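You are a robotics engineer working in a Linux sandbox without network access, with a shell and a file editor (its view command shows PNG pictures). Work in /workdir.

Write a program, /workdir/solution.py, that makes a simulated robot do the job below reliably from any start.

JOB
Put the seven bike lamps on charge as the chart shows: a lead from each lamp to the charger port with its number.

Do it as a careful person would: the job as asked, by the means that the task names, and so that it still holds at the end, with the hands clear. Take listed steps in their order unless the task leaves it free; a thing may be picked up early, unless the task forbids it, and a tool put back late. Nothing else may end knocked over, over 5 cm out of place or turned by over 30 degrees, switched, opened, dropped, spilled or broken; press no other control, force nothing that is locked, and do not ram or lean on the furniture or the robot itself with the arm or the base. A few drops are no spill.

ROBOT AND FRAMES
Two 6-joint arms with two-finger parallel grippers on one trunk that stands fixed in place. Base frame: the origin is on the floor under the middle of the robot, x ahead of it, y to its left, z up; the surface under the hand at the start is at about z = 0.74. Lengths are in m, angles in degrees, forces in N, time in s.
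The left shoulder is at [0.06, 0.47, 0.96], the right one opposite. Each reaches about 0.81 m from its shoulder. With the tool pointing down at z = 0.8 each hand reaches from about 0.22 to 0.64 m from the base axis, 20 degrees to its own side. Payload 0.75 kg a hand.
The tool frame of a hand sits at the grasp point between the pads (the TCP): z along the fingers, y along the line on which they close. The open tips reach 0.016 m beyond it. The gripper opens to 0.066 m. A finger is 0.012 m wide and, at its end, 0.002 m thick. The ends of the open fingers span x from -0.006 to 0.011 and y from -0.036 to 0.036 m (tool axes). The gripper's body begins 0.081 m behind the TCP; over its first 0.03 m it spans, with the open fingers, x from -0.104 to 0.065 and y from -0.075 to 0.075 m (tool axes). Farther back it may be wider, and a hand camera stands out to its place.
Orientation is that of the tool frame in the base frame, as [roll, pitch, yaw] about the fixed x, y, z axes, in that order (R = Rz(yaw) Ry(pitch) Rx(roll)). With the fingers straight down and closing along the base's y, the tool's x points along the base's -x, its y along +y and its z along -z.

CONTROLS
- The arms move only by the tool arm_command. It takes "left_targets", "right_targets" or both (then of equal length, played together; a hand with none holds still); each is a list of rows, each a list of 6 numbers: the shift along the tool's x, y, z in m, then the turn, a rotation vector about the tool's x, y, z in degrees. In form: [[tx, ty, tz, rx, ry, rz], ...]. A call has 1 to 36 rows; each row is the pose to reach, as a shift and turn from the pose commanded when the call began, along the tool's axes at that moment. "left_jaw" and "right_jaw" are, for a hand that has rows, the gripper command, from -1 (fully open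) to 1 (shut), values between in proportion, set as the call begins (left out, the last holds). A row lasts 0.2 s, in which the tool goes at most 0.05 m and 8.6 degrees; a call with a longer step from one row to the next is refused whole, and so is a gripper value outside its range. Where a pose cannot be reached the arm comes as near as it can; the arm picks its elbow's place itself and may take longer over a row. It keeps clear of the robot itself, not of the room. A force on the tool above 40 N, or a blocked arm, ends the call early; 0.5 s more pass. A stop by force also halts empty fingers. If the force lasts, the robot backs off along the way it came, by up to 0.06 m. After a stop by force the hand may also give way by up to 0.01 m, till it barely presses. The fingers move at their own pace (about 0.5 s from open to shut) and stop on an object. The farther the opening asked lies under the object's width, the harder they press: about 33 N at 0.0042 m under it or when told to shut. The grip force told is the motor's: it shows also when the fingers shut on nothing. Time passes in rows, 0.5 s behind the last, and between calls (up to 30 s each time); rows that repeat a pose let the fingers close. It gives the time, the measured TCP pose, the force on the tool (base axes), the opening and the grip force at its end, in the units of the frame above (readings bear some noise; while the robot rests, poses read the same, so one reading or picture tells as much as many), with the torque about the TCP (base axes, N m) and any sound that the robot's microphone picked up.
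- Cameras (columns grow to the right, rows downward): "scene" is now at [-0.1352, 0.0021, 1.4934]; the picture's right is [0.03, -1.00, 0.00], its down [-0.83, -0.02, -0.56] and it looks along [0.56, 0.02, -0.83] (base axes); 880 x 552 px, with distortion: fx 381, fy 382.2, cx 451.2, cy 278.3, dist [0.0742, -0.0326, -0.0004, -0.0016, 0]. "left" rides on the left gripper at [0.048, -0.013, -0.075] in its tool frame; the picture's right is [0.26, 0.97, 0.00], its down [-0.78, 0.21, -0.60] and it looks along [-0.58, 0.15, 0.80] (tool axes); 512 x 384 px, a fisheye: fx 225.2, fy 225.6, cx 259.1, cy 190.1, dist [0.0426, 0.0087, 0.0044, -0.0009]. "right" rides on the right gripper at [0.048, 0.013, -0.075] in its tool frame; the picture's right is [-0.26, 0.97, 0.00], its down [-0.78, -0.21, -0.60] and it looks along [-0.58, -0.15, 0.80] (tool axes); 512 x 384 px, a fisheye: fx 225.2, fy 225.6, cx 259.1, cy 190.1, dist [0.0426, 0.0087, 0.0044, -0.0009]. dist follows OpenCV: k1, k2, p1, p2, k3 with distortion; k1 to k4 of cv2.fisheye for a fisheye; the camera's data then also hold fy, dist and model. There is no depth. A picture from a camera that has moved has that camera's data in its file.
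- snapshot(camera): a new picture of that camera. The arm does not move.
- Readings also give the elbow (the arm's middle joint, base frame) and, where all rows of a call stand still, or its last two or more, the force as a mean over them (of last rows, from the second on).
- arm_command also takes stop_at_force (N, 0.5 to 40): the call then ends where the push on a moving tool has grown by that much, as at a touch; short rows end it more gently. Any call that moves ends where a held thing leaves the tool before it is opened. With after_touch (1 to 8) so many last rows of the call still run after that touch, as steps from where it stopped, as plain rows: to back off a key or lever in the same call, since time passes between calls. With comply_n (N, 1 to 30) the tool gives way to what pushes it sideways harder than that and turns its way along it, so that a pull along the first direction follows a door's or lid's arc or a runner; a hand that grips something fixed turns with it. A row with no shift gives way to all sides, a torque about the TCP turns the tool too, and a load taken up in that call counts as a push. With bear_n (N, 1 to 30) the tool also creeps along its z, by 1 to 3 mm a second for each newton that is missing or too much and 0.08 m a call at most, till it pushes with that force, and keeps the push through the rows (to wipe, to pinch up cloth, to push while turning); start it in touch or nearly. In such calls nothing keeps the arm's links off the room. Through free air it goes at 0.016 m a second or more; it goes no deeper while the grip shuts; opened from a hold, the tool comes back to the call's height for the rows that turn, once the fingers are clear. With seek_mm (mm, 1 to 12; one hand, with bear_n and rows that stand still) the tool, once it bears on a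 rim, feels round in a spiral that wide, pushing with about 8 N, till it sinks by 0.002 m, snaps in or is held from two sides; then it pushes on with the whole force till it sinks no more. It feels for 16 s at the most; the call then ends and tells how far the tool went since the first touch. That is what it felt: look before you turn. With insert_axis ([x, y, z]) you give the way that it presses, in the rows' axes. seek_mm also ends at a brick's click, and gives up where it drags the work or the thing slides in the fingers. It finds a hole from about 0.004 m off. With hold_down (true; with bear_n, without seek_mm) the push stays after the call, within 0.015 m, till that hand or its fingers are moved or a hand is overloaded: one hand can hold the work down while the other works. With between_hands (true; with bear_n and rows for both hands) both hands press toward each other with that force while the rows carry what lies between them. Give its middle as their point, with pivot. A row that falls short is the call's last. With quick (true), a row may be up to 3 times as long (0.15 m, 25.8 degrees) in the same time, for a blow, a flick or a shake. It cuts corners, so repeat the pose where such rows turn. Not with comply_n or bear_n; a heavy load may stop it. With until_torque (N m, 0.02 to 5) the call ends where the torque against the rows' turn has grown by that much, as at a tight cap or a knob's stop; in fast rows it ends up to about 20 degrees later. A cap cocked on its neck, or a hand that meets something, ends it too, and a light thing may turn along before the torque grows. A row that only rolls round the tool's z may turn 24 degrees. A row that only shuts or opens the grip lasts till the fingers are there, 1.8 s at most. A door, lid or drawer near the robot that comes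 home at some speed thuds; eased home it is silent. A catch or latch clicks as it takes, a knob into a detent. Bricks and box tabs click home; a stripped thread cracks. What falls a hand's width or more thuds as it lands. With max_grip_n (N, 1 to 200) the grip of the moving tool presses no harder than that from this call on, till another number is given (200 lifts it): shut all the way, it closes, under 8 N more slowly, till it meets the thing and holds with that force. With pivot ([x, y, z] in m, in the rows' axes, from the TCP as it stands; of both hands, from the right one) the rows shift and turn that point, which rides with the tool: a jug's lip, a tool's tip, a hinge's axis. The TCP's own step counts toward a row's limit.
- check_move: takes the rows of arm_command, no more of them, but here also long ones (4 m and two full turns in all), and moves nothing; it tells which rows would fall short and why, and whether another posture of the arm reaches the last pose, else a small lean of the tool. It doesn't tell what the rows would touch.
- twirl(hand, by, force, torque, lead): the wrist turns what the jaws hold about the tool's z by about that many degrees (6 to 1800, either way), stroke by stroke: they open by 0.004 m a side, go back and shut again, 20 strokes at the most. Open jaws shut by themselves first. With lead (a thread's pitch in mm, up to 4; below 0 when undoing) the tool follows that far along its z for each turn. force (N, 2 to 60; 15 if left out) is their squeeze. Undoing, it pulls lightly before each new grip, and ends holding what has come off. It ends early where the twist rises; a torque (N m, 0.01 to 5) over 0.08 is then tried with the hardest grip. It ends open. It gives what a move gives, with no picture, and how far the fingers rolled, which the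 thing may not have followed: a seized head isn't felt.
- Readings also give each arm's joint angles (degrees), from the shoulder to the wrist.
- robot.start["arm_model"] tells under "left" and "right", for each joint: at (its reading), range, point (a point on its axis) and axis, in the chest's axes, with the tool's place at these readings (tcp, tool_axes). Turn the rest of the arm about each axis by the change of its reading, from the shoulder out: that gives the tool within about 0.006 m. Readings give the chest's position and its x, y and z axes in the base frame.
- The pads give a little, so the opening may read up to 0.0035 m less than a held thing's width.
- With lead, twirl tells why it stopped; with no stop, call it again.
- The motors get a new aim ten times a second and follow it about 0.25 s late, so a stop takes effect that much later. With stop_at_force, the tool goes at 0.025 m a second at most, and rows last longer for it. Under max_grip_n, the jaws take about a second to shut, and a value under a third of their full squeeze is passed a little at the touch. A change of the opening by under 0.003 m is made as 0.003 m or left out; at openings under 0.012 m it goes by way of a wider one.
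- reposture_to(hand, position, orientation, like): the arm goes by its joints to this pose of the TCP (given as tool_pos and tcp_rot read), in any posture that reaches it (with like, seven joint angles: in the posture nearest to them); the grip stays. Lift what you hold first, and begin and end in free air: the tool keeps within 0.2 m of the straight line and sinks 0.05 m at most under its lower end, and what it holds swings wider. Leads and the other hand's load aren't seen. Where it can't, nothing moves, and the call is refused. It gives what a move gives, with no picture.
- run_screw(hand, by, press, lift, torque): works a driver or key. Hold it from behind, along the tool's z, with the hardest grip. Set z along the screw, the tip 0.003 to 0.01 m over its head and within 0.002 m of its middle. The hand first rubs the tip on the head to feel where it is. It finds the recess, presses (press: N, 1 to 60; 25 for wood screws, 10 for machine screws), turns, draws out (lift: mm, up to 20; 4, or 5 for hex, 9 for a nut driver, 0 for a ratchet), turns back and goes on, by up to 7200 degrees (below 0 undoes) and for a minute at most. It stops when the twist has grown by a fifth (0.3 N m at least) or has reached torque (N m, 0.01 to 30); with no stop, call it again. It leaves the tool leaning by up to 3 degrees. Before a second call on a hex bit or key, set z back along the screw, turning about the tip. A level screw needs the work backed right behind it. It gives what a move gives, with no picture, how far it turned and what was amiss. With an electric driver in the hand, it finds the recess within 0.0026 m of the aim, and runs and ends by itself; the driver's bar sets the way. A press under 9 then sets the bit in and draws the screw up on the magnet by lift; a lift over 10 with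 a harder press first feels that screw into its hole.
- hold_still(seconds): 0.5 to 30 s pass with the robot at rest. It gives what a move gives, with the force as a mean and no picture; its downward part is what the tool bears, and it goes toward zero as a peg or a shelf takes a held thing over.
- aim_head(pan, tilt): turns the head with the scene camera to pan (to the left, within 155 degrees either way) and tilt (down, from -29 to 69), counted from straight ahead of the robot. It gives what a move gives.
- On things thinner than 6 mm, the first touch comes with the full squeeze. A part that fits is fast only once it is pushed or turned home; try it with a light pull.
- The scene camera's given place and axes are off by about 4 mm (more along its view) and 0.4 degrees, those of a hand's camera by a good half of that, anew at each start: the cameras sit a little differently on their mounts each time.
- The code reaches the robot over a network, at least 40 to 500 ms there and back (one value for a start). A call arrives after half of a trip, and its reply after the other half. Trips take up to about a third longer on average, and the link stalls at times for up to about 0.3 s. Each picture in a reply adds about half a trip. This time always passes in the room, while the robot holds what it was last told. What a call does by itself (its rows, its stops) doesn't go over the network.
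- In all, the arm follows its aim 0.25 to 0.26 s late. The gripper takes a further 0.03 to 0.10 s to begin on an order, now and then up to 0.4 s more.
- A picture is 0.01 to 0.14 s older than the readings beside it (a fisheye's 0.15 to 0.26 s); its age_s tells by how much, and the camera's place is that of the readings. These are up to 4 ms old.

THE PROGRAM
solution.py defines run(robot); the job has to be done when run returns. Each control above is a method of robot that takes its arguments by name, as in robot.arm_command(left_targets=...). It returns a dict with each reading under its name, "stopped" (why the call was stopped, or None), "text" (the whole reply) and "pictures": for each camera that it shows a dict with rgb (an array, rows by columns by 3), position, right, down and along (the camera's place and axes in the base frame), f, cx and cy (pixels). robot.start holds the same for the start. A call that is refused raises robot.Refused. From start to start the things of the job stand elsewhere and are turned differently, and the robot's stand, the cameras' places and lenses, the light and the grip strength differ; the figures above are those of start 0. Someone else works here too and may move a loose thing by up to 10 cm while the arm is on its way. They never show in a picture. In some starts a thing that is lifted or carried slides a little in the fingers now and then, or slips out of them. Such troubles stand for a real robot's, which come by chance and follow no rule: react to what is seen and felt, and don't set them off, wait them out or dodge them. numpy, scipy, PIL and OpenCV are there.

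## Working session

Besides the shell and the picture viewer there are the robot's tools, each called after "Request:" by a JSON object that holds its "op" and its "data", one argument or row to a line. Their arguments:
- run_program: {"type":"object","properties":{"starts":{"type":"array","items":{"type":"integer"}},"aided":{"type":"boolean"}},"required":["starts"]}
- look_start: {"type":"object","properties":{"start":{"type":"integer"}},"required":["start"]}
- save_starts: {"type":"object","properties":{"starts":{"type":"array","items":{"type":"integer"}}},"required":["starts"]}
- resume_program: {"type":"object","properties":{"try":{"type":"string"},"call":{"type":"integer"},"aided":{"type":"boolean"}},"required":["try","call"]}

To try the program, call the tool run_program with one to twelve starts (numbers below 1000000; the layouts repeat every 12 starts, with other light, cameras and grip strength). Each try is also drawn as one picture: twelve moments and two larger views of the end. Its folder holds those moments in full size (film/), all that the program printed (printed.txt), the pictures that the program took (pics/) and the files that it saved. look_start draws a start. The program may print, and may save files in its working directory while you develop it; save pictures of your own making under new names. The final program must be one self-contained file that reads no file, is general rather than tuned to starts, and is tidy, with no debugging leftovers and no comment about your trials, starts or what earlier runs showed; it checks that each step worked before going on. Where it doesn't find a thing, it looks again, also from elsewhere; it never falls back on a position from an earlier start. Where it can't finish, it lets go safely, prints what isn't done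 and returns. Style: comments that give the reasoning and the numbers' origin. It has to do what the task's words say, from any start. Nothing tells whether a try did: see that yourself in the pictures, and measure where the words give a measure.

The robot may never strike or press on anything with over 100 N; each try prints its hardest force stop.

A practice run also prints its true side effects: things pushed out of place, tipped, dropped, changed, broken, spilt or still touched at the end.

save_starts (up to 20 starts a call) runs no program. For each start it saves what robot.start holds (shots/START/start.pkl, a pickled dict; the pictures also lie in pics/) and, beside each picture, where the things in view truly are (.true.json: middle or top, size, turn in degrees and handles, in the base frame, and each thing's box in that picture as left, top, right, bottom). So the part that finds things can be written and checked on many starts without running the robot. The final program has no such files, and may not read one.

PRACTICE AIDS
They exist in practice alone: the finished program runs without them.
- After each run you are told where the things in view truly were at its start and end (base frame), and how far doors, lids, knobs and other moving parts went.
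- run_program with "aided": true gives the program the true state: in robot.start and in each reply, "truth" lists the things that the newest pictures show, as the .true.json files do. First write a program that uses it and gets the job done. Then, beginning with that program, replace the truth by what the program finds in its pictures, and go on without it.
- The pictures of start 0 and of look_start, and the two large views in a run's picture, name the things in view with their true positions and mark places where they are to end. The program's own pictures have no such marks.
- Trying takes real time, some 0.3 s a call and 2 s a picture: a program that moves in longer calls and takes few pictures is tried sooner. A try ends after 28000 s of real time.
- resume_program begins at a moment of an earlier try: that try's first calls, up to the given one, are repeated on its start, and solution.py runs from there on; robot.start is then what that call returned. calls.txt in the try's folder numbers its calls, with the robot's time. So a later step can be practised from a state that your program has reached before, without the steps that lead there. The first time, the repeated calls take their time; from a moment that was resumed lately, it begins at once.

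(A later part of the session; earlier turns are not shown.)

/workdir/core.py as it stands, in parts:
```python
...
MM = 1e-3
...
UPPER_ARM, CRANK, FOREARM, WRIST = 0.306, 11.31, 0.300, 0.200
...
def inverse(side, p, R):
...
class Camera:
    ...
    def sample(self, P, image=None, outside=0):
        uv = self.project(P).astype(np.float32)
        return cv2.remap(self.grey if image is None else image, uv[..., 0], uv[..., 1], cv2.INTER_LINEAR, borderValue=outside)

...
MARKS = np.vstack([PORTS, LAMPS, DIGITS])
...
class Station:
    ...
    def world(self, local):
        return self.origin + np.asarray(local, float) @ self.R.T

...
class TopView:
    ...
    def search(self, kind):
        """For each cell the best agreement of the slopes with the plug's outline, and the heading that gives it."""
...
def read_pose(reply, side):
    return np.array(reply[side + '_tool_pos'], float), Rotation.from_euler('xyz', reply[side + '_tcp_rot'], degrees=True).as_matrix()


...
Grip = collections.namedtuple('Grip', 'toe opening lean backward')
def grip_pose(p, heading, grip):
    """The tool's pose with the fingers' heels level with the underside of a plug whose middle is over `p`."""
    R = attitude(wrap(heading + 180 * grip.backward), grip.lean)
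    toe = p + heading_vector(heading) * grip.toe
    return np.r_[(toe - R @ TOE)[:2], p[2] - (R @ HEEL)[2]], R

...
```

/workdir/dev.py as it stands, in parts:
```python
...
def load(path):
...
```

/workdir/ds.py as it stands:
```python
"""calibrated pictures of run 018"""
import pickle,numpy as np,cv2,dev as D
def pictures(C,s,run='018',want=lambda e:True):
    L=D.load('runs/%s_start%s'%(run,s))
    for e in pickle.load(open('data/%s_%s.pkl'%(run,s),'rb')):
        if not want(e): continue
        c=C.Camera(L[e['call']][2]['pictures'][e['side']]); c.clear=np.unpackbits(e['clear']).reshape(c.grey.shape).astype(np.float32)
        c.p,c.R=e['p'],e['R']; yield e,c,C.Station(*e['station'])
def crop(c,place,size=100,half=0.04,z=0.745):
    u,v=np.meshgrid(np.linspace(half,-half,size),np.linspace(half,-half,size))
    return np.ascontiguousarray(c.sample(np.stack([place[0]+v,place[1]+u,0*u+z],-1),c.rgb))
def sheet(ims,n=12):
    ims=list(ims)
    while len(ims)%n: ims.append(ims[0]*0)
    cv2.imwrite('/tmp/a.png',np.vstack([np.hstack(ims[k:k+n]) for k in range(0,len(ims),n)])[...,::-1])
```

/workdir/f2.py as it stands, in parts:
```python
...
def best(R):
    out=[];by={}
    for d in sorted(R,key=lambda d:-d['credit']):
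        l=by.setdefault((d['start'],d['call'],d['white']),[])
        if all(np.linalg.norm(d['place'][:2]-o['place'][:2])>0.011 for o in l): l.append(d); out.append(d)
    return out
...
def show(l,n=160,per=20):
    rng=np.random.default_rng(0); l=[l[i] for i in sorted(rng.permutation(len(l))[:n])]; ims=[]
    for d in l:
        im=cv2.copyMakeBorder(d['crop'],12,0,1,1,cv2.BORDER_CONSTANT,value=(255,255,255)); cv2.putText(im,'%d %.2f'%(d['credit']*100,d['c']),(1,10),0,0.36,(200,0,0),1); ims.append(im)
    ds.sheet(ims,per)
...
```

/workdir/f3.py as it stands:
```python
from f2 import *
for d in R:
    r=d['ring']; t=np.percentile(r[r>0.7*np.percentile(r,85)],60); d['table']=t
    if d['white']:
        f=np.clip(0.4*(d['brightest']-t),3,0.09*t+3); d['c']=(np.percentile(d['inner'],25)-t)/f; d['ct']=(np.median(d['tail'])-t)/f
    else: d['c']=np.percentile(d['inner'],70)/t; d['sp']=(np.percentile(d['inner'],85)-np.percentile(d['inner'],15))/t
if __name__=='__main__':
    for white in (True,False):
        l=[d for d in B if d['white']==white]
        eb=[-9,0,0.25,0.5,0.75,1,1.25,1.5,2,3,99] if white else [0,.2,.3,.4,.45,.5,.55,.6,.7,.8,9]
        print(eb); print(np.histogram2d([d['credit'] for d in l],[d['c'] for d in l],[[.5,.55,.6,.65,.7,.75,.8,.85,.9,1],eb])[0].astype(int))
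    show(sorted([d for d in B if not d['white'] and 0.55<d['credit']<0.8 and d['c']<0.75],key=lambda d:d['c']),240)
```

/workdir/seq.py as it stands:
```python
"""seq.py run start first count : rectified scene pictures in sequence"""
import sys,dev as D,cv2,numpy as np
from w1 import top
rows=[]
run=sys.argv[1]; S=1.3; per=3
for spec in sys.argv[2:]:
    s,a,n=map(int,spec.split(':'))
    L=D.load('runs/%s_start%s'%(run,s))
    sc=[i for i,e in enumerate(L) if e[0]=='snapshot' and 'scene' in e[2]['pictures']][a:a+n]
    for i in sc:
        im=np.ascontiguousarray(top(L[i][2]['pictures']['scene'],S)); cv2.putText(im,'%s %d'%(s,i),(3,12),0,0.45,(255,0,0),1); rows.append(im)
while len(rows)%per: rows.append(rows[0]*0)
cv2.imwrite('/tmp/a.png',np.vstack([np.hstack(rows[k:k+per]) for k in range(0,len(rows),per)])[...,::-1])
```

View /tmp/a.png

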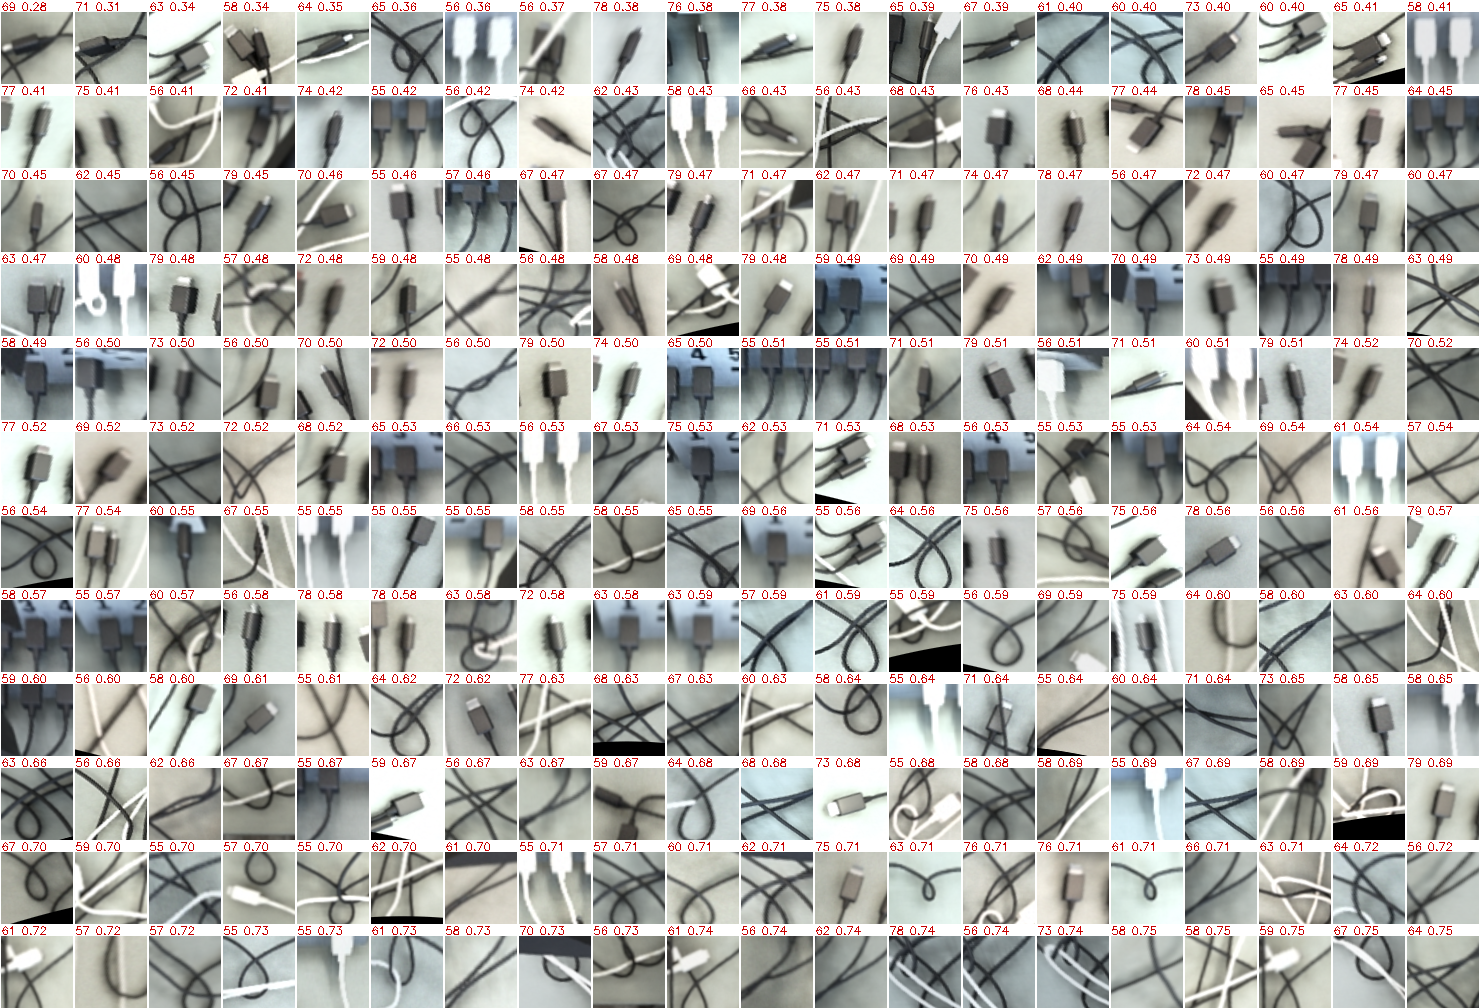

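```bash
cd /workdir; cat > f4.py <<'E'
from f3 import *
l=[d for d in B if not d['white'] and 0.55<d['credit']<0.8 and d['place'][0]<0.5]
for d in [d for d in B if not d['white']]:
    i=d['inner'].reshape(11,5); t=d['table']
    d['c']=(np.abs(np.diff(i,axis=0)).mean()*4+ (np.percentile(i,90)-np.percentile(i,10))*0)/max(t-np.median(i),1)
H=[d for d in B if not d['white']]
eb=[0,.1,.2,.3,.4,.5,.6,.8,1,1.5,999]
print(eb); print(np.histogram2d([d['credit'] for d in H],[d['c'] for d in H],[[.5,.55,.6,.65,.7,.75,.8,.85,.9,1],eb])[0].astype(int))
show(sorted([d for d in l if d['c']<1.0],key=lambda d:d['c']),240)
E
python f4.py
```

```text
[0, 0.1, 0.2, 0.3, 0.4, 0.5, 0.6, 0.8, 1, 1.5, 999]
[[ 67 292 423 254 218 167 182  90  68  32]
 [ 55 139 174 110  89  55  66  28  24  15]
 [ 48  69  79  58  40  22  27   8  10   3]
 [ 47  56  27  38  18  16  19  12  13   2]
 [120  60  37  21  12   7  18   5   8   0]
 [228  46  23  12   3   0   3   2   2   0]
 [447  61  20   6   5   0   1   2   0   0]
 [344  29   5   2   3   0   0   1   0   0]
 [  8   0   0   0   0   0   0   0   0   0]]
```

View /tmp/a.png

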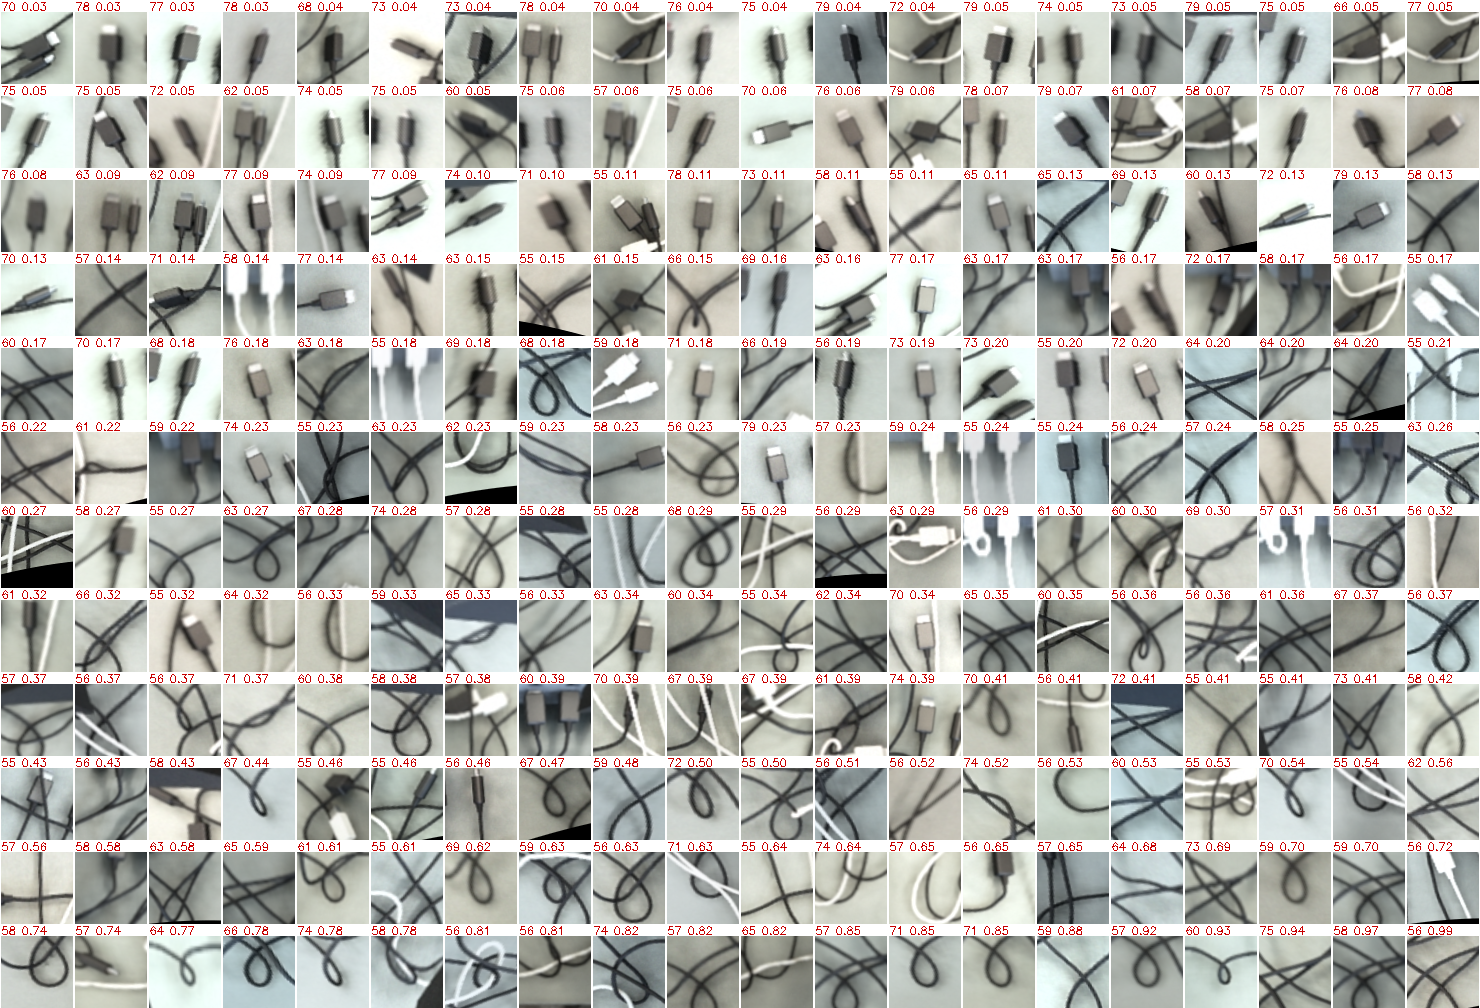

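```bash
cd /workdir; cat > f5.py <<'E'
from f3 import *
for d in R:
    d['old']=d['credit']; i=d['inner'].reshape(11,5); t=d['table']
    if d['white']: d['credit']-=np.clip(0.35*(1.6-d['c']),0,0.5)
    else:
        u=4*np.abs(np.diff(i,axis=0)).mean()/t
        d['credit']+=np.clip(0.11-1.7*u,-0.2,0.06)-np.clip(np.median(i)/t-0.6,0,1)*0.5
    d['c']=d['old']
B=best(R)
for w in(0,1): print(np.histogram([d['credit'] for d in B if d['white']==w],[0,.4,.5,.55,.6,.65,.7,.75,.8,.85,.9,1.1])[0])
l=[d for d in B if d['place'][0]<0.505 and d['place'][0]>0.2]
rng=np.random.default_rng(1)
def pick(l,n): return sorted([l[i] for i in rng.permutation(len(l))[:n]],key=lambda d:-d['credit'])
show(pick([d for d in l if not d['white'] and 0.56<d['credit']<0.78],140)+pick([d for d in l if d['white'] and 0.5<d['credit']<0.78],60)+pick([d for d in l if d['old']>0.7 and d['credit']<0.56],40),240)
E
python f5.py
```

```text
[1376 1100  341  212  135  135  110  175  261  456  399]
[1577   68   49   47   35   31   39  115  214  370 1002]
```

View /tmp/a.png

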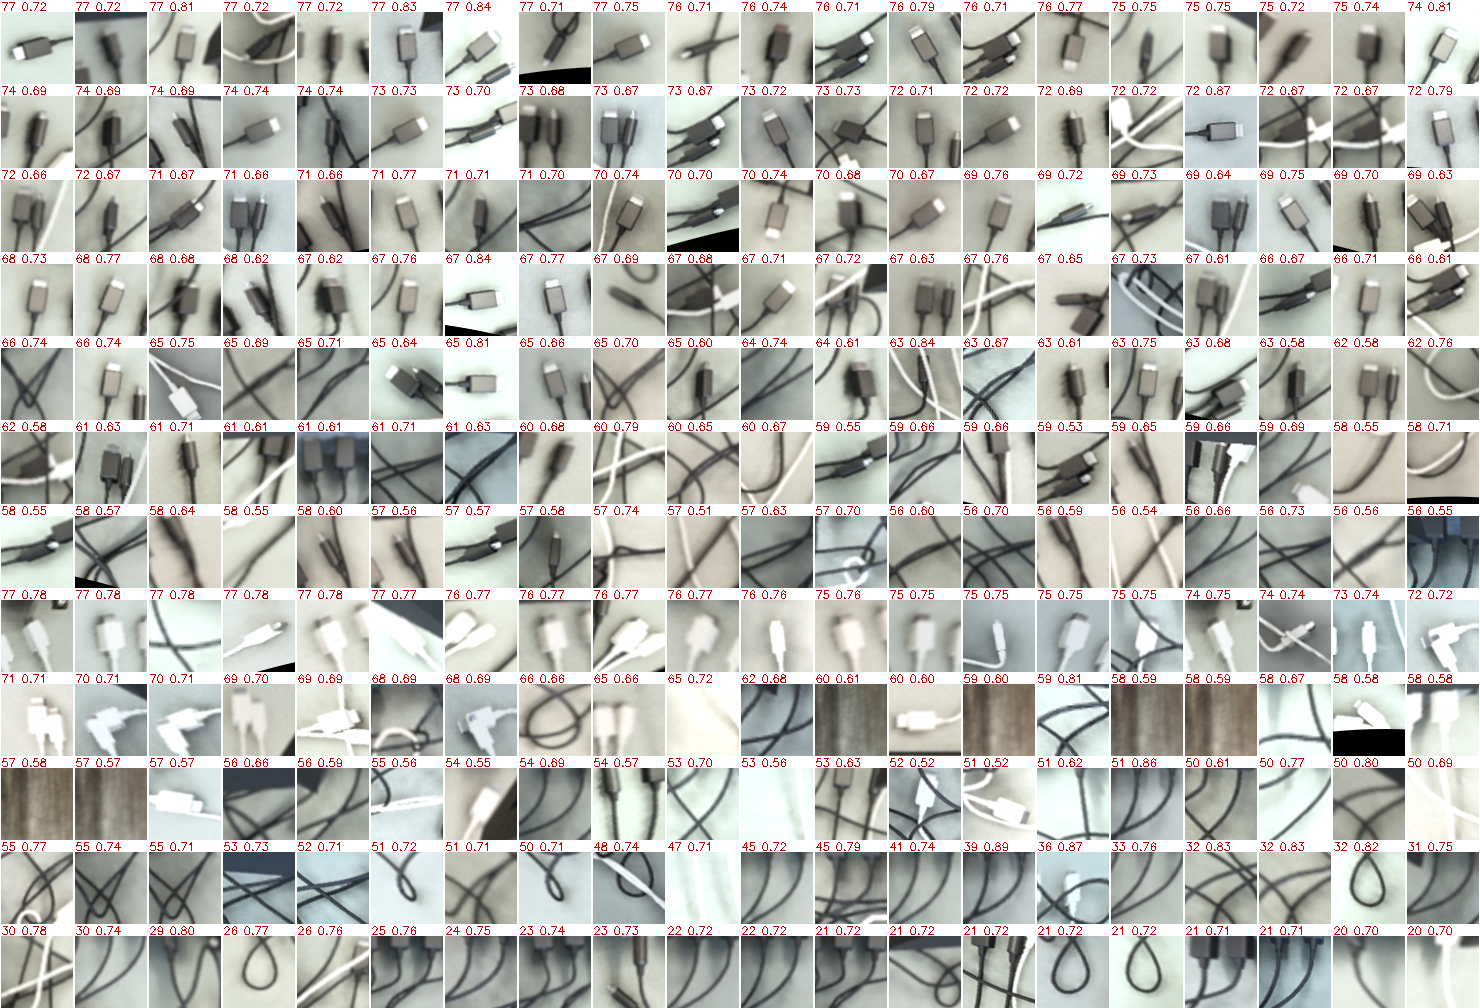

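```bash
cd /workdir
python seq.py 018 66:8:6 67:8:6 74:6:6 
```

```text
(no output)
```

View /tmp/a.png

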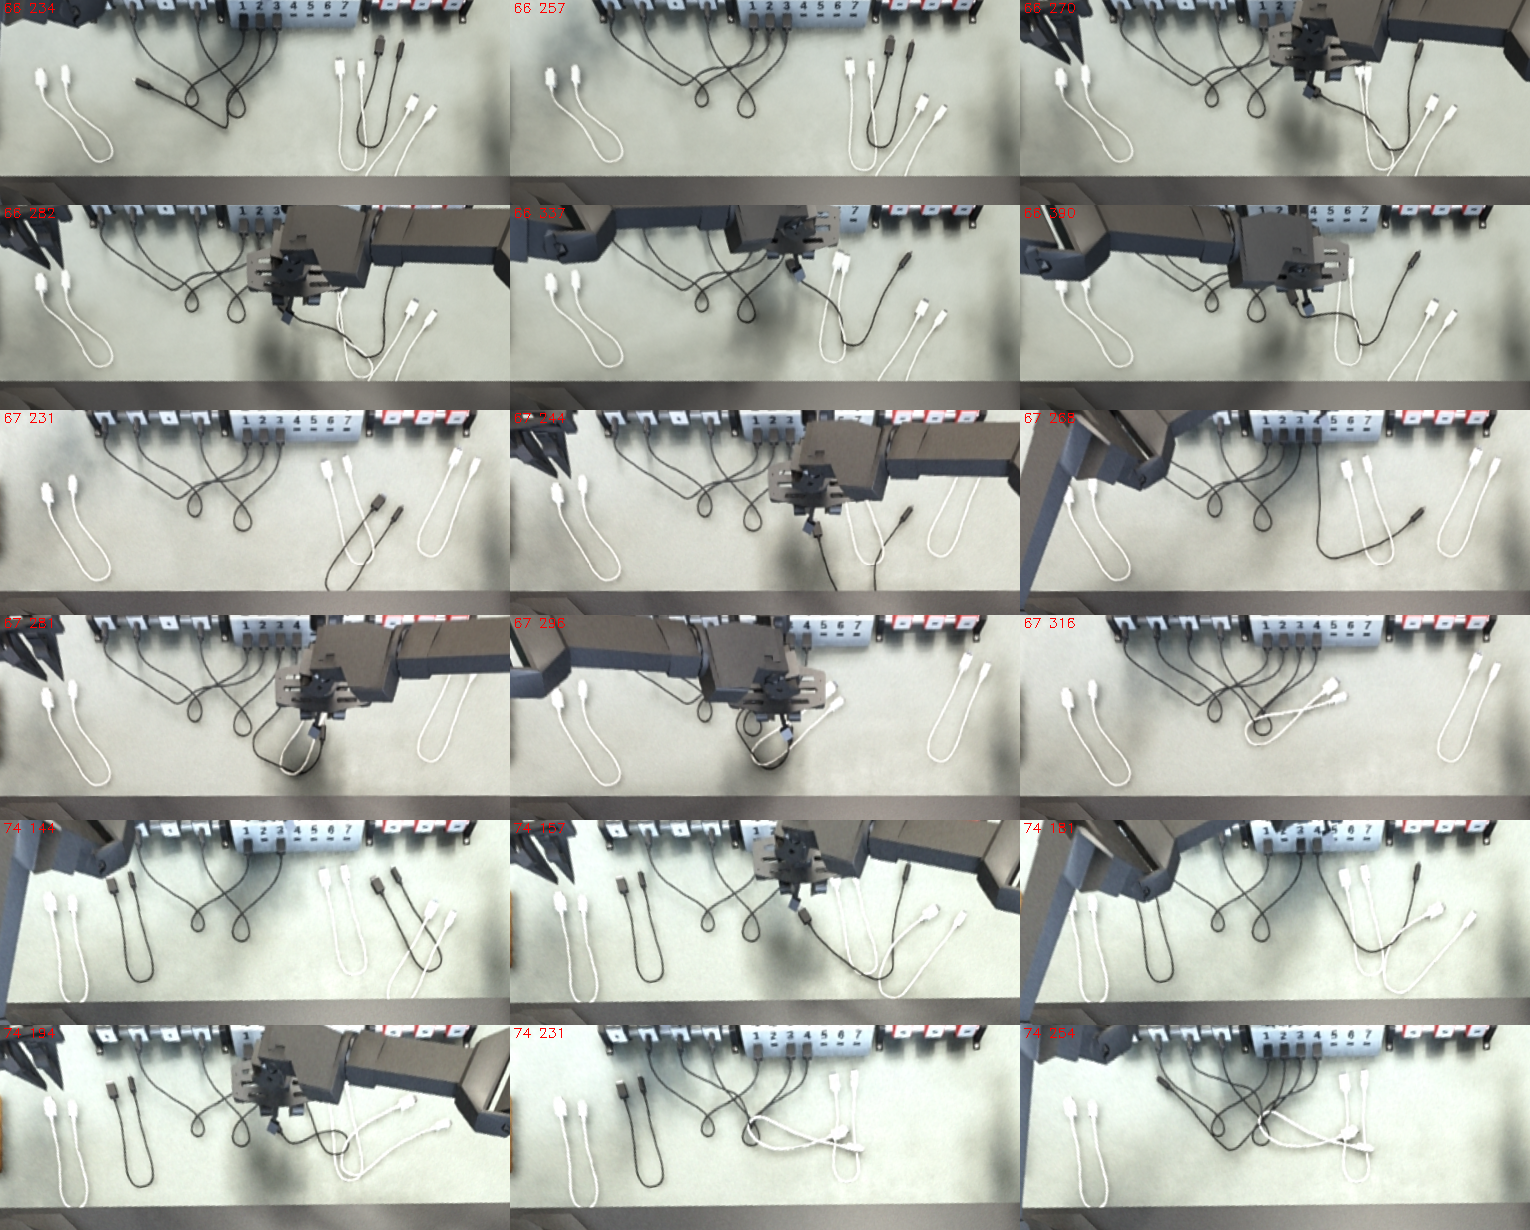

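```bash
cd /workdir; cat > lay.py <<'E'
import core as C, ds, cv2, numpy as np, sys
ims=[]
for s in range(66,78):
    cams=[c for e,c,st in ds.pictures(C,s,want=lambda e:e['call']<32 and any(t.startswith('view') for t in e['lines']))][:6]
    Y,X=np.meshgrid(np.arange(0.45,-0.38,-0.00105),np.arange(0.53,0.19,-0.00135)); P=np.stack([X,Y,0*X+0.743],-1)
    W=np.array([c.sample(P,c.clear)/(0.02+np.linalg.norm((P-c.p)[...,:2],axis=-1)) for c in cams]); k=W.argmax(0)
    I=np.array([c.sample(P,c.rgb) for c in cams]); im=np.ascontiguousarray(np.take_along_axis(I,k[None,...,None],0)[0])
    cv2.putText(im,'%d (L%d)'%(s,s%12),(2,14),0,0.5,(255,0,0),1); ims.append(im)
ds.sheet(ims,2)
E
python lay.py
```

```text
(no output)
```

View /tmp/a.png

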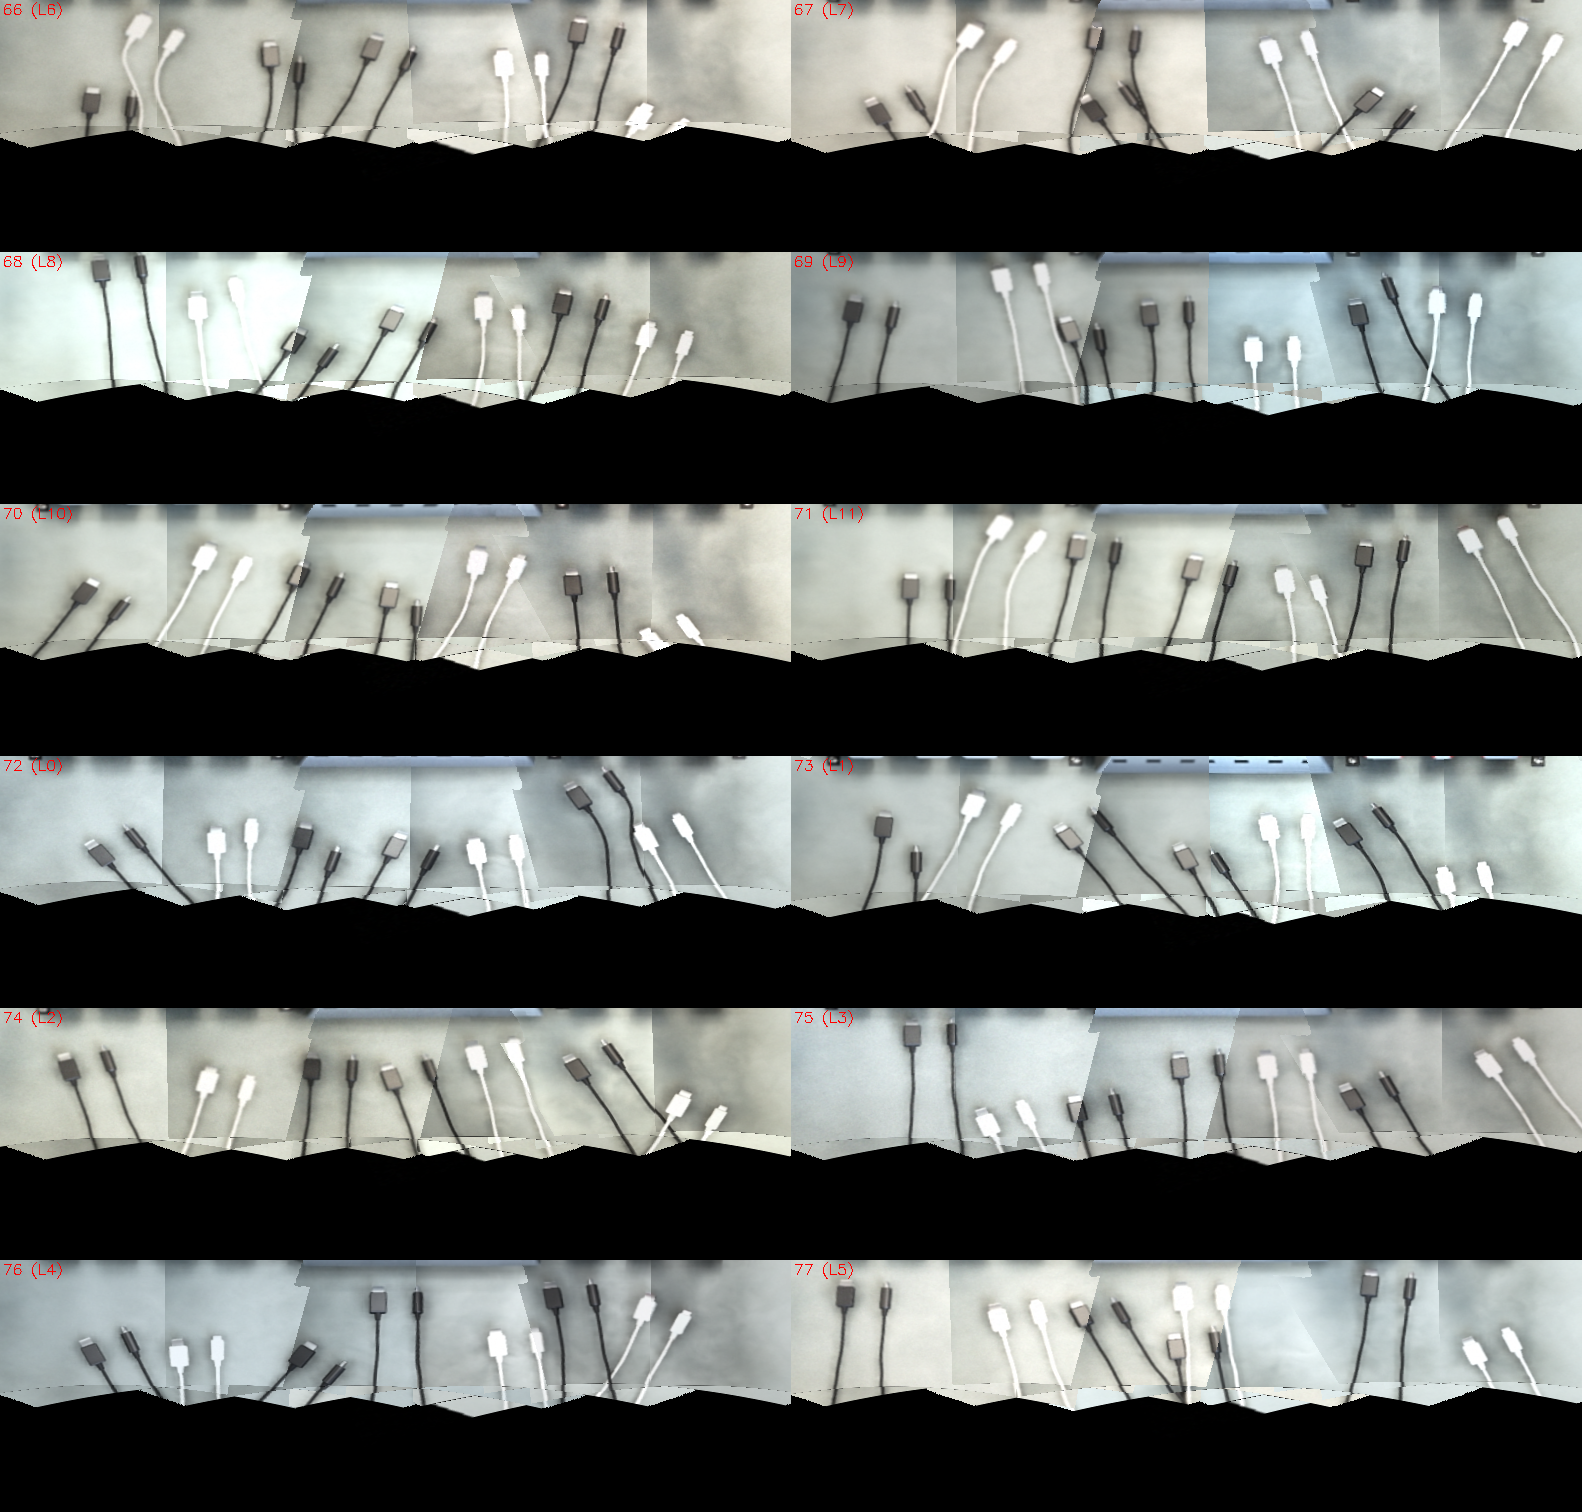

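```bash
cd /workdir; python - <<'E'
import dev as D,collections
for s in range(66,78):
    L=D.load('runs/018_start%d'%s)
    print(s,[(i,n[:3],str(r.get('heard'))) for i,(n,k,r,_) in enumerate(L) if not isinstance(r,str) and ('heard' in r or 'heard' in r.get('text','')) and str(r.get('heard'))!="snap"])
E
grep -n 'sitting black wide 0\|sitting black wide 2' runs/018_start69/log.txt runs/018_start72/log.txt | cut -c1-150; grep -h 'sitting black wide' runs/018_start*/log.txt | awk '{print $7}' | sort | uniq -c | awk '{printf "%s:%s ",$2,$1}'
```

```text
66 []
67 [(521, 'arm', 'thud')]
68 [(344, 'arm', 'thud'), (627, 'arm', 'thud')]
69 []
70 [(527, 'arm', 'pop'), (657, 'arm', 'pop')]
71 [(750, 'arm', 'pop'), (762, 'arm', 'thud'), (885, 'arm', 'thud')]
72 []
73 []
74 []
75 []
76 [(589, 'arm', 'thud')]
77 [(242, 'arm', 'thud')]
runs/018_start69/log.txt:58:  93   sitting black wide 0 match 0.77 [ 1.1 -0.   0.  -1.5  1.1]
runs/018_start69/log.txt:89: 136   sitting black wide 2 match 0.76 [ 0.8  0.   0.1 -0.9  0.8]
runs/018_start69/log.txt:472: 740   sitting black wide 2 match 0.45 [ 1.4  0.1  0.1 -0.7 -1.4]
runs/018_start69/log.txt:474: 742   sitting black wide 0 match 0.18 [ 9.5  1.7 -0.  -1.7 -3.4]
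runs/018_start69/log.txt:480: 748   sitting black wide 2 match 0.62 [ 0.6  0.7  0.  -1.  -0.5]
runs/018_start69/log.txt:482: 751   sitting black wide 0 match 0.62 [ 2.2 -0.4  0.  -1.   5.2]
runs/018_start72/log.txt:44:  73   sitting black wide 2 match 0.81 [ 0.2  0.3 -0.  -1.2  0.9]
runs/018_start72/log.txt:85: 128   sitting black wide 0 match 0.81 [ 0.6  0.1 -0.  -1.2  0.9]
runs/018_start72/log.txt:410: 621   sitting black wide 2 match 0.33 [ 0.   0.8  0.  -1.3  0.3]
runs/018_start72/log.txt:412: 624   sitting black wide 0 match 0.46 [ 0.1 -0.4  0.1 -0.7 -2.3]
runs/018_start72/log.txt:418: 630   sitting black wide 2 match 0.23 [ 0.6  2.1 -0.  -0.7  0.3]
runs/018_start72/log.txt:420: 633   sitting black wide 0 match 0.79 [ 0.5  0.6 -0.  -0.8 -2.2]
0.14:1 0.16:1 0.18:2 0.19:1 0.22:1 0.23:1 0.28:1 0.30:1 0.32:1 0.33:1 0.35:2 0.36:1 0.37:1 0.38:1 0.40:1 0.41:1 0.42:1 0.43:1 0.44:2 0.45:2 0.46:1 0.47:2 0.51:1 0.52:1 0.53:1 0.55:1 0.56:1 0.57:5 0.58:1 0.60:3 0.61:3 0.62:4 0.63:4 0.64:3 0.65:7 0.66:2 0.67:3 0.68:5 0.69:1 0.70:4 0.71:5 0.72:5 0.73:5 0.74:5 0.75:5 0.76:6 0.77:9 0.78:2 0.79:9 0.80:4 0.81:6 0.82:2 0.83:1 
```

```bash
cd /workdir; python - <<'E'
import core as C, ds, cv2, numpy as np
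for s,y in ((69,0.106),(72,0.042)):
    ims=[]
    for e,c,st in ds.pictures(C,s,want=lambda e:e['call']>90):
        P=np.array([0.505,y-0.002,0.77]); d=np.linalg.norm(P-c.p)
        if d<0.25 and c.sample(P[None,None]+np.array([[[0,0,0],[0,.012,0],[0,-.012,0],[-.02,0,0]]]),c.clear).min()>0.5:
            im=ds.crop(c,P,130,0.04,0.772); cv2.putText(im,'%d %d'%(s,e['call']),(2,12),0,0.45,(255,0,0),1); ims.append(im)
    if s==69: A=ims[::max(1,len(ims)//36)][:48]
    else: Bm=ims[::max(1,len(ims)//24)][:36]
while len(A)%12: A.append(A[0]*0)
ds.sheet(A+Bm,12)
E
```

```text
(no output)
```

View /tmp/a.png

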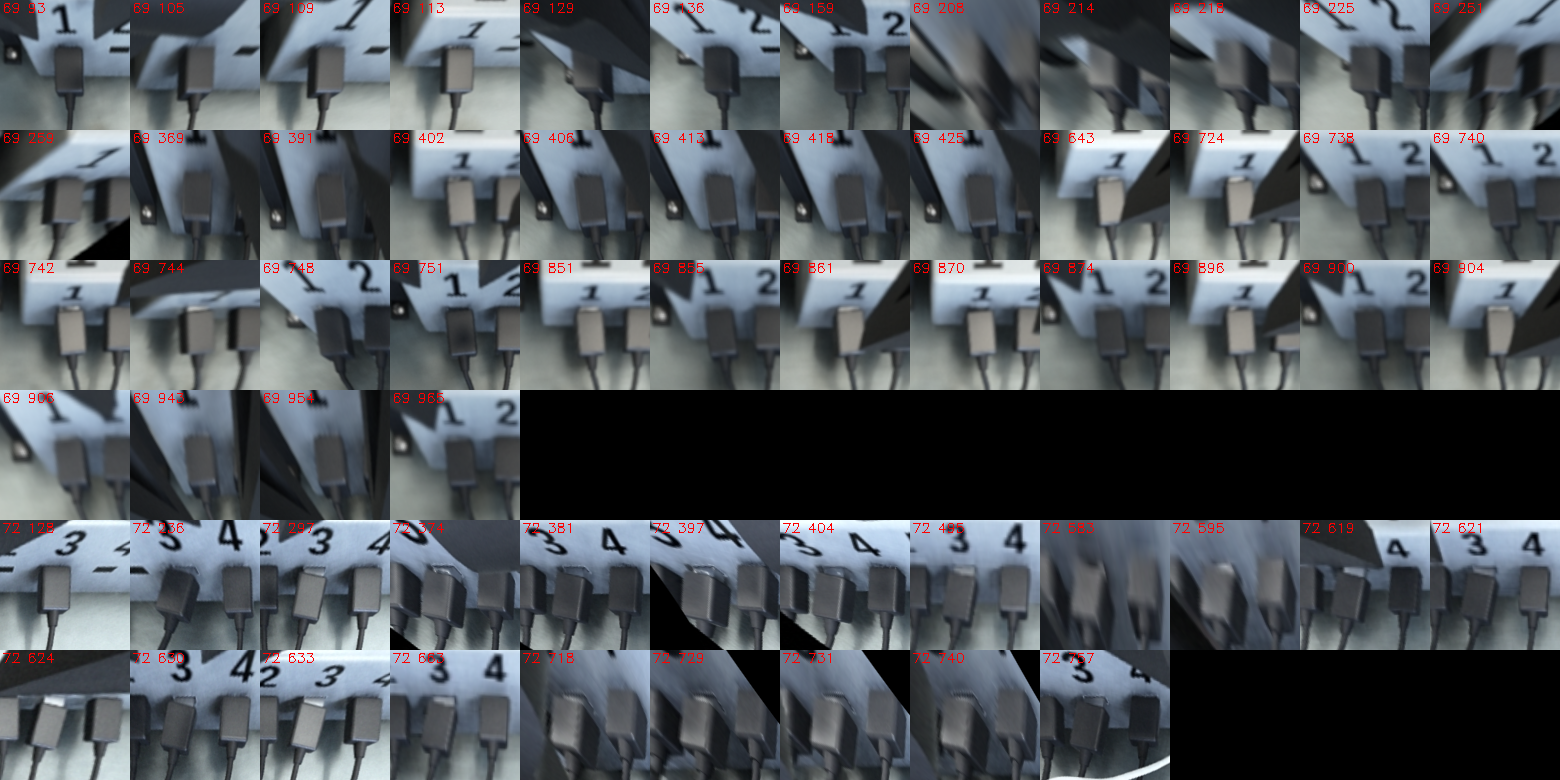

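```bash
cd /workdir
python - <<'E'
import dev as D,re,numpy as np
import core as C
np.set_printoptions(precision=3,suppress=True)
for s in range(66,78):
    L=D.load('runs/018_start%d'%s); last=None
    for i,(n,k,r,_) in enumerate(L):
        if not isinstance(r,str) and 'out of reach' in r.get('text',''):
            side='left' if 'left_targets' in k else 'right'; p,R=C.read_pose(r,side)
            m=re.search('row .*',r['text'])[0][:260]
            key=(side,tuple(p.round(2)))
            if key!=last: print(s,i,side,p,'wrist',p-0.2*R[:,2],'head %.0f'%np.degrees(np.arctan2(-R[0,1],R[1,1])),C.inverse(side,p,R).round(),m)
            last=key
E
```

```text
66 867 right [ 0.236 -0.195  0.768] wrist [ 0.237 -0.234  0.964] head 88 [ 53.  18. 133.  19.  21. -52.] row 2 (row 2: the arm would meet the robot's body; short by 0.004 m and 0.0 degrees)
66 879 right [ 0.233 -0.187  0.767] wrist [ 0.236 -0.227  0.963] head 87 [ 54.  19. 132.  20.  21. -52.] row 3 (row 3: the arm would meet the robot's body; short by 0.007 m and 0.0 degrees)
66 888 right [ 0.243 -0.162  0.782] wrist [ 0.237 -0.259  0.957] head 88 [  50.   17.  137.   87.   17. -121.] row 2 (row 2: the arm would meet the robot's body; short by 0.009 m and 0.0 degrees)
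66 902 right [ 0.234 -0.19   0.767] wrist [ 0.236 -0.229  0.963] head 88 [ 54.  19. 132.  20.  21. -52.] row 3 (row 3: the arm would meet the robot's body; short by 0.008 m and 1.0 degrees)
66 914 right [ 0.237 -0.192  0.766] wrist [ 0.238 -0.233  0.962] head 89 [ 53.  19. 133.  21.  21. -54.] row 2 (row 2: the arm would meet the robot's body; short by 0.003 m and 0.0 degrees)
66 923 right [ 0.241 -0.157  0.778] wrist [ 0.237 -0.249  0.956] head 87 [  51.   19.  135.   78.   16. -110.] row 2 (row 2: the arm would meet the robot's body; short by 0.004 m and 0.0 degrees)
66 933 right [ 0.236 -0.191  0.768] wrist [ 0.236 -0.233  0.964] head 87 [ 53.  18. 133.  21.  20. -52.] row 3 (row 3: the arm would meet the robot's body; short by 0.007 m and 0.0 degrees)
66 945 right [ 0.235 -0.188  0.766] wrist [ 0.236 -0.229  0.962] head 88 [ 54.  19. 132.  21.  21. -54.] row 3 (row 3: the arm would meet the robot's body; short by 0.005 m and 0.0 degrees)
66 957 right [ 0.235 -0.194  0.768] wrist [ 0.235 -0.235  0.964] head 87 [ 53.  18. 133.  21.  20. -53.] row 3 (row 3: the arm would meet the robot's body; short by 0.006 m and 0.0 degrees)
68 496 left [0.3   0.279 0.814] wrist [0.212 0.358 0.975] head -44 [ -36.    4.  155. -168.   16.  175.] row 9 (row 9: joint 6 at its end (1 is at the shoulder); short by 0.018 m and 2.0 degrees)
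68 498 left [0.311 0.27  0.792] wrist [0.222 0.355 0.949] head -44 [ -35.   12.  153. -167.   24.  175.] row 6 (row 6: joint 6 at its end (1 is at the shoulder); short by 0.007 m and 1.0 degrees)
68 503 left [0.309 0.275 0.855] wrist [0.219 0.354 1.015] head -41 [ -36.   -6.  152. -135.    4.  139.] row 1 (row 1: the arm can't take that pose from this posture; short by 0.005 m and 1.0 degrees)
71 593 right [ 0.508 -0.026  0.779] wrist [ 0.459 -0.02   0.973] head 0 [ 48.  71.  25. -12.  76.  50.] row 6 (row 6: joint 2 at its end (1 is at the shoulder); short by 0.0 m and 0.0 degrees)
73 454 right [ 0.254 -0.094  0.763] wrist [ 0.252 -0.153  0.954] head 99 [ 59.  28. 116.  22.  22. -61.] row 3 (row 3: the arm would meet the robot's body; short by 0.007 m and 0.0 degrees)
73 466 right [ 0.252 -0.091  0.765] wrist [ 0.25  -0.153  0.956] head 99 [ 59.  28. 116.  24.  22. -62.] row 2 (row 2: the arm would meet the robot's body; short by 0.004 m and 0.0 degrees)
73 476 right [ 0.249 -0.053  0.771] wrist [ 0.247 -0.122  0.958] head 100 [ 62.  30. 110.  23.  23. -59.] row 1 (row 1: the arm would meet the robot's body; short by 0.006 m and 0.0 degrees)
73 488 right [ 0.253 -0.091  0.764] wrist [ 0.251 -0.153  0.954] head 99 [ 59.  28. 116.  24.  22. -62.] row 3 (row 3: the arm would meet the robot's body; short by 0.006 m and 0.0 degrees)
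73 510 right [ 0.248 -0.06   0.77 ] wrist [ 0.247 -0.128  0.959] head 100 [ 61.  30. 111.  23.  23. -59.] row 1 (row 1: the arm would meet the robot's body; short by 0.004 m and 0.0 degrees)
73 518 right [ 0.252 -0.091  0.765] wrist [ 0.251 -0.152  0.956] head 100 [ 59.  28. 116.  23.  22. -62.] row 3 (row 3: the arm would meet the robot's body; short by 0.008 m and 0.0 degrees)
73 571 right [ 0.248 -0.059  0.772] wrist [ 0.246 -0.128  0.96 ] head 98 [ 62.  29. 111.  24.  23. -58.] row 2 (row 2: the arm would meet the robot's body; short by 0.006 m and 0.0 degrees)
76 564 right [0.236 0.007 0.804] wrist [0.197 0.041 0.998] head -45 [ 75.  46.  69. -14.  72. 126.] row 12 (row 12: the arm would meet the robot's body; short by 0.02 m and 0.0 degrees)
76 568 right [0.243 0.002 0.766] wrist [0.207 0.038 0.96 ] head -47 [ 74.  50.  70. -14.  68. 127.] row 2 (row 2: the arm would meet the robot's body; short by 0.005 m and 0.0 degrees)
```

```bash
cd /workdir; cat > t10.py <<'E'
from core import *
import pickle
np.set_printoptions(precision=1,suppress=True)
st=Station(.5205,.01,0)
for side,s in [('right',3),('right',4),('left',3),('left',4)]:
  for lean in (20,26,30,34,38):
    p,R=grip_pose(st.world(MARKS[s]-[0.0135,0,0.005]),0,Grip(7*MM,0,lean,False)); q=inverse(side,p,R)
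    print(side,s+1,lean,q,'elbow',round(q[2]-CRANK))
s=pickle.load(open('runs/018_start66/rec000.pkl','rb'))[2]
for j in s['arm_model']['right']['joints'] if 'joints' in s['arm_model']['right'] else s['arm_model']['right'].items(): print(j if not isinstance(j,dict) else j.get('range'))
E
python t10.py | cut -c1-400
```

```text
right 4 20 [ 51.7  77.7  11.3 -15.9  78.8  53.2] elbow 0
right 4 26 [ 53.3  69.5  29.2 -22.5  66.7  59.6] elbow 18
right 4 30 [ 54.3  66.3  37.  -27.6  61.1  64.6] elbow 26
right 4 34 [ 55.4  64.3  42.6 -33.3  57.   69.9] elbow 31
right 4 38 [ 56.3  63.   46.9 -39.4  53.9  75.6] elbow 36
right 5 20 [ 49.8  63.2  40.4 -16.9  64.2  55.6] elbow 29
right 5 26 [ 51.4  59.7  49.1 -24.2  56.7  62.2] elbow 38
right 5 30 [ 52.4  58.1  53.6 -29.8  52.8  67.5] elbow 42
right 5 34 [ 53.5  57.   57.4 -36.1  49.8  73.4] elbow 46
right 5 38 [ 54.5  56.3  60.7 -42.9  47.5  79.9] elbow 49
left 4 20 [-50.6  67.2  32.4  16.5  68.2 -55.1] elbow 21
left 4 26 [-52.1  62.6  43.2  23.6  59.8 -61.6] elbow 32
left 4 30 [-53.2  60.7  48.3  29.   55.5 -66.6] elbow 37
left 4 34 [-54.2  59.4  52.5  35.   52.2 -72.3] elbow 41
left 4 38 [-55.2  58.6  56.   41.6  49.7 -78.4] elbow 45
left 5 20 [-52.4  77.7  11.3  16.   78.9 -53.9] elbow 0
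left 5 26 [-54.   78.4  11.3  21.5  75.3 -56.7] elbow 0
left 5 30 [-55.   71.5  26.6  26.6  66.1 -62.5] elbow 15
left 5 34 [-56.   68.2  34.6  32.1  60.7 -68. ] elbow 23
left 5 38 [-57.   66.4  40.1  38.   57.  -73.5] elbow 29
('at', [53.19, 22.03, 0.0, 71.21, 0.19, 87.71, 52.81])
('range', [[-175.0, 175.0], [-104.0, 70.0], [0.0, 0.0], [2.0, 178.0], [-175.0, 175.0], [-105.0, 126.0], [-175.0, 175.0]])
('point', [[0.06, -0.47, -0.0481], [0.06, -0.47, 0.0], [0.06, -0.47, 0.0], [0.1605, -0.3357, 0.2558], [0.2801, -0.1759, 0.2445], [0.34, -0.0959, 0.2388], [0.3387, -0.0971, 0.1341]])
('axis', [[0.0, 0.0, 1.0], [-0.8006, 0.5992, 0.0], [0.0, 0.0, 0.0], [-0.8006, 0.5992, 0.0], [0.5982, 0.7993, -0.0565], [-0.8005, 0.5993, 0.0033], [-0.0125, -0.0113, -0.9999]])
('slides', [False, False, False, False, False, False, False])
('tcp', [0.3375, -0.0982, 0.0391])
('tool_axes', [[-0.9999, -0.0056, 0.0118], [-0.0058, 0.9999, -0.0112], [-0.0117, -0.0113, -0.9999]])
```

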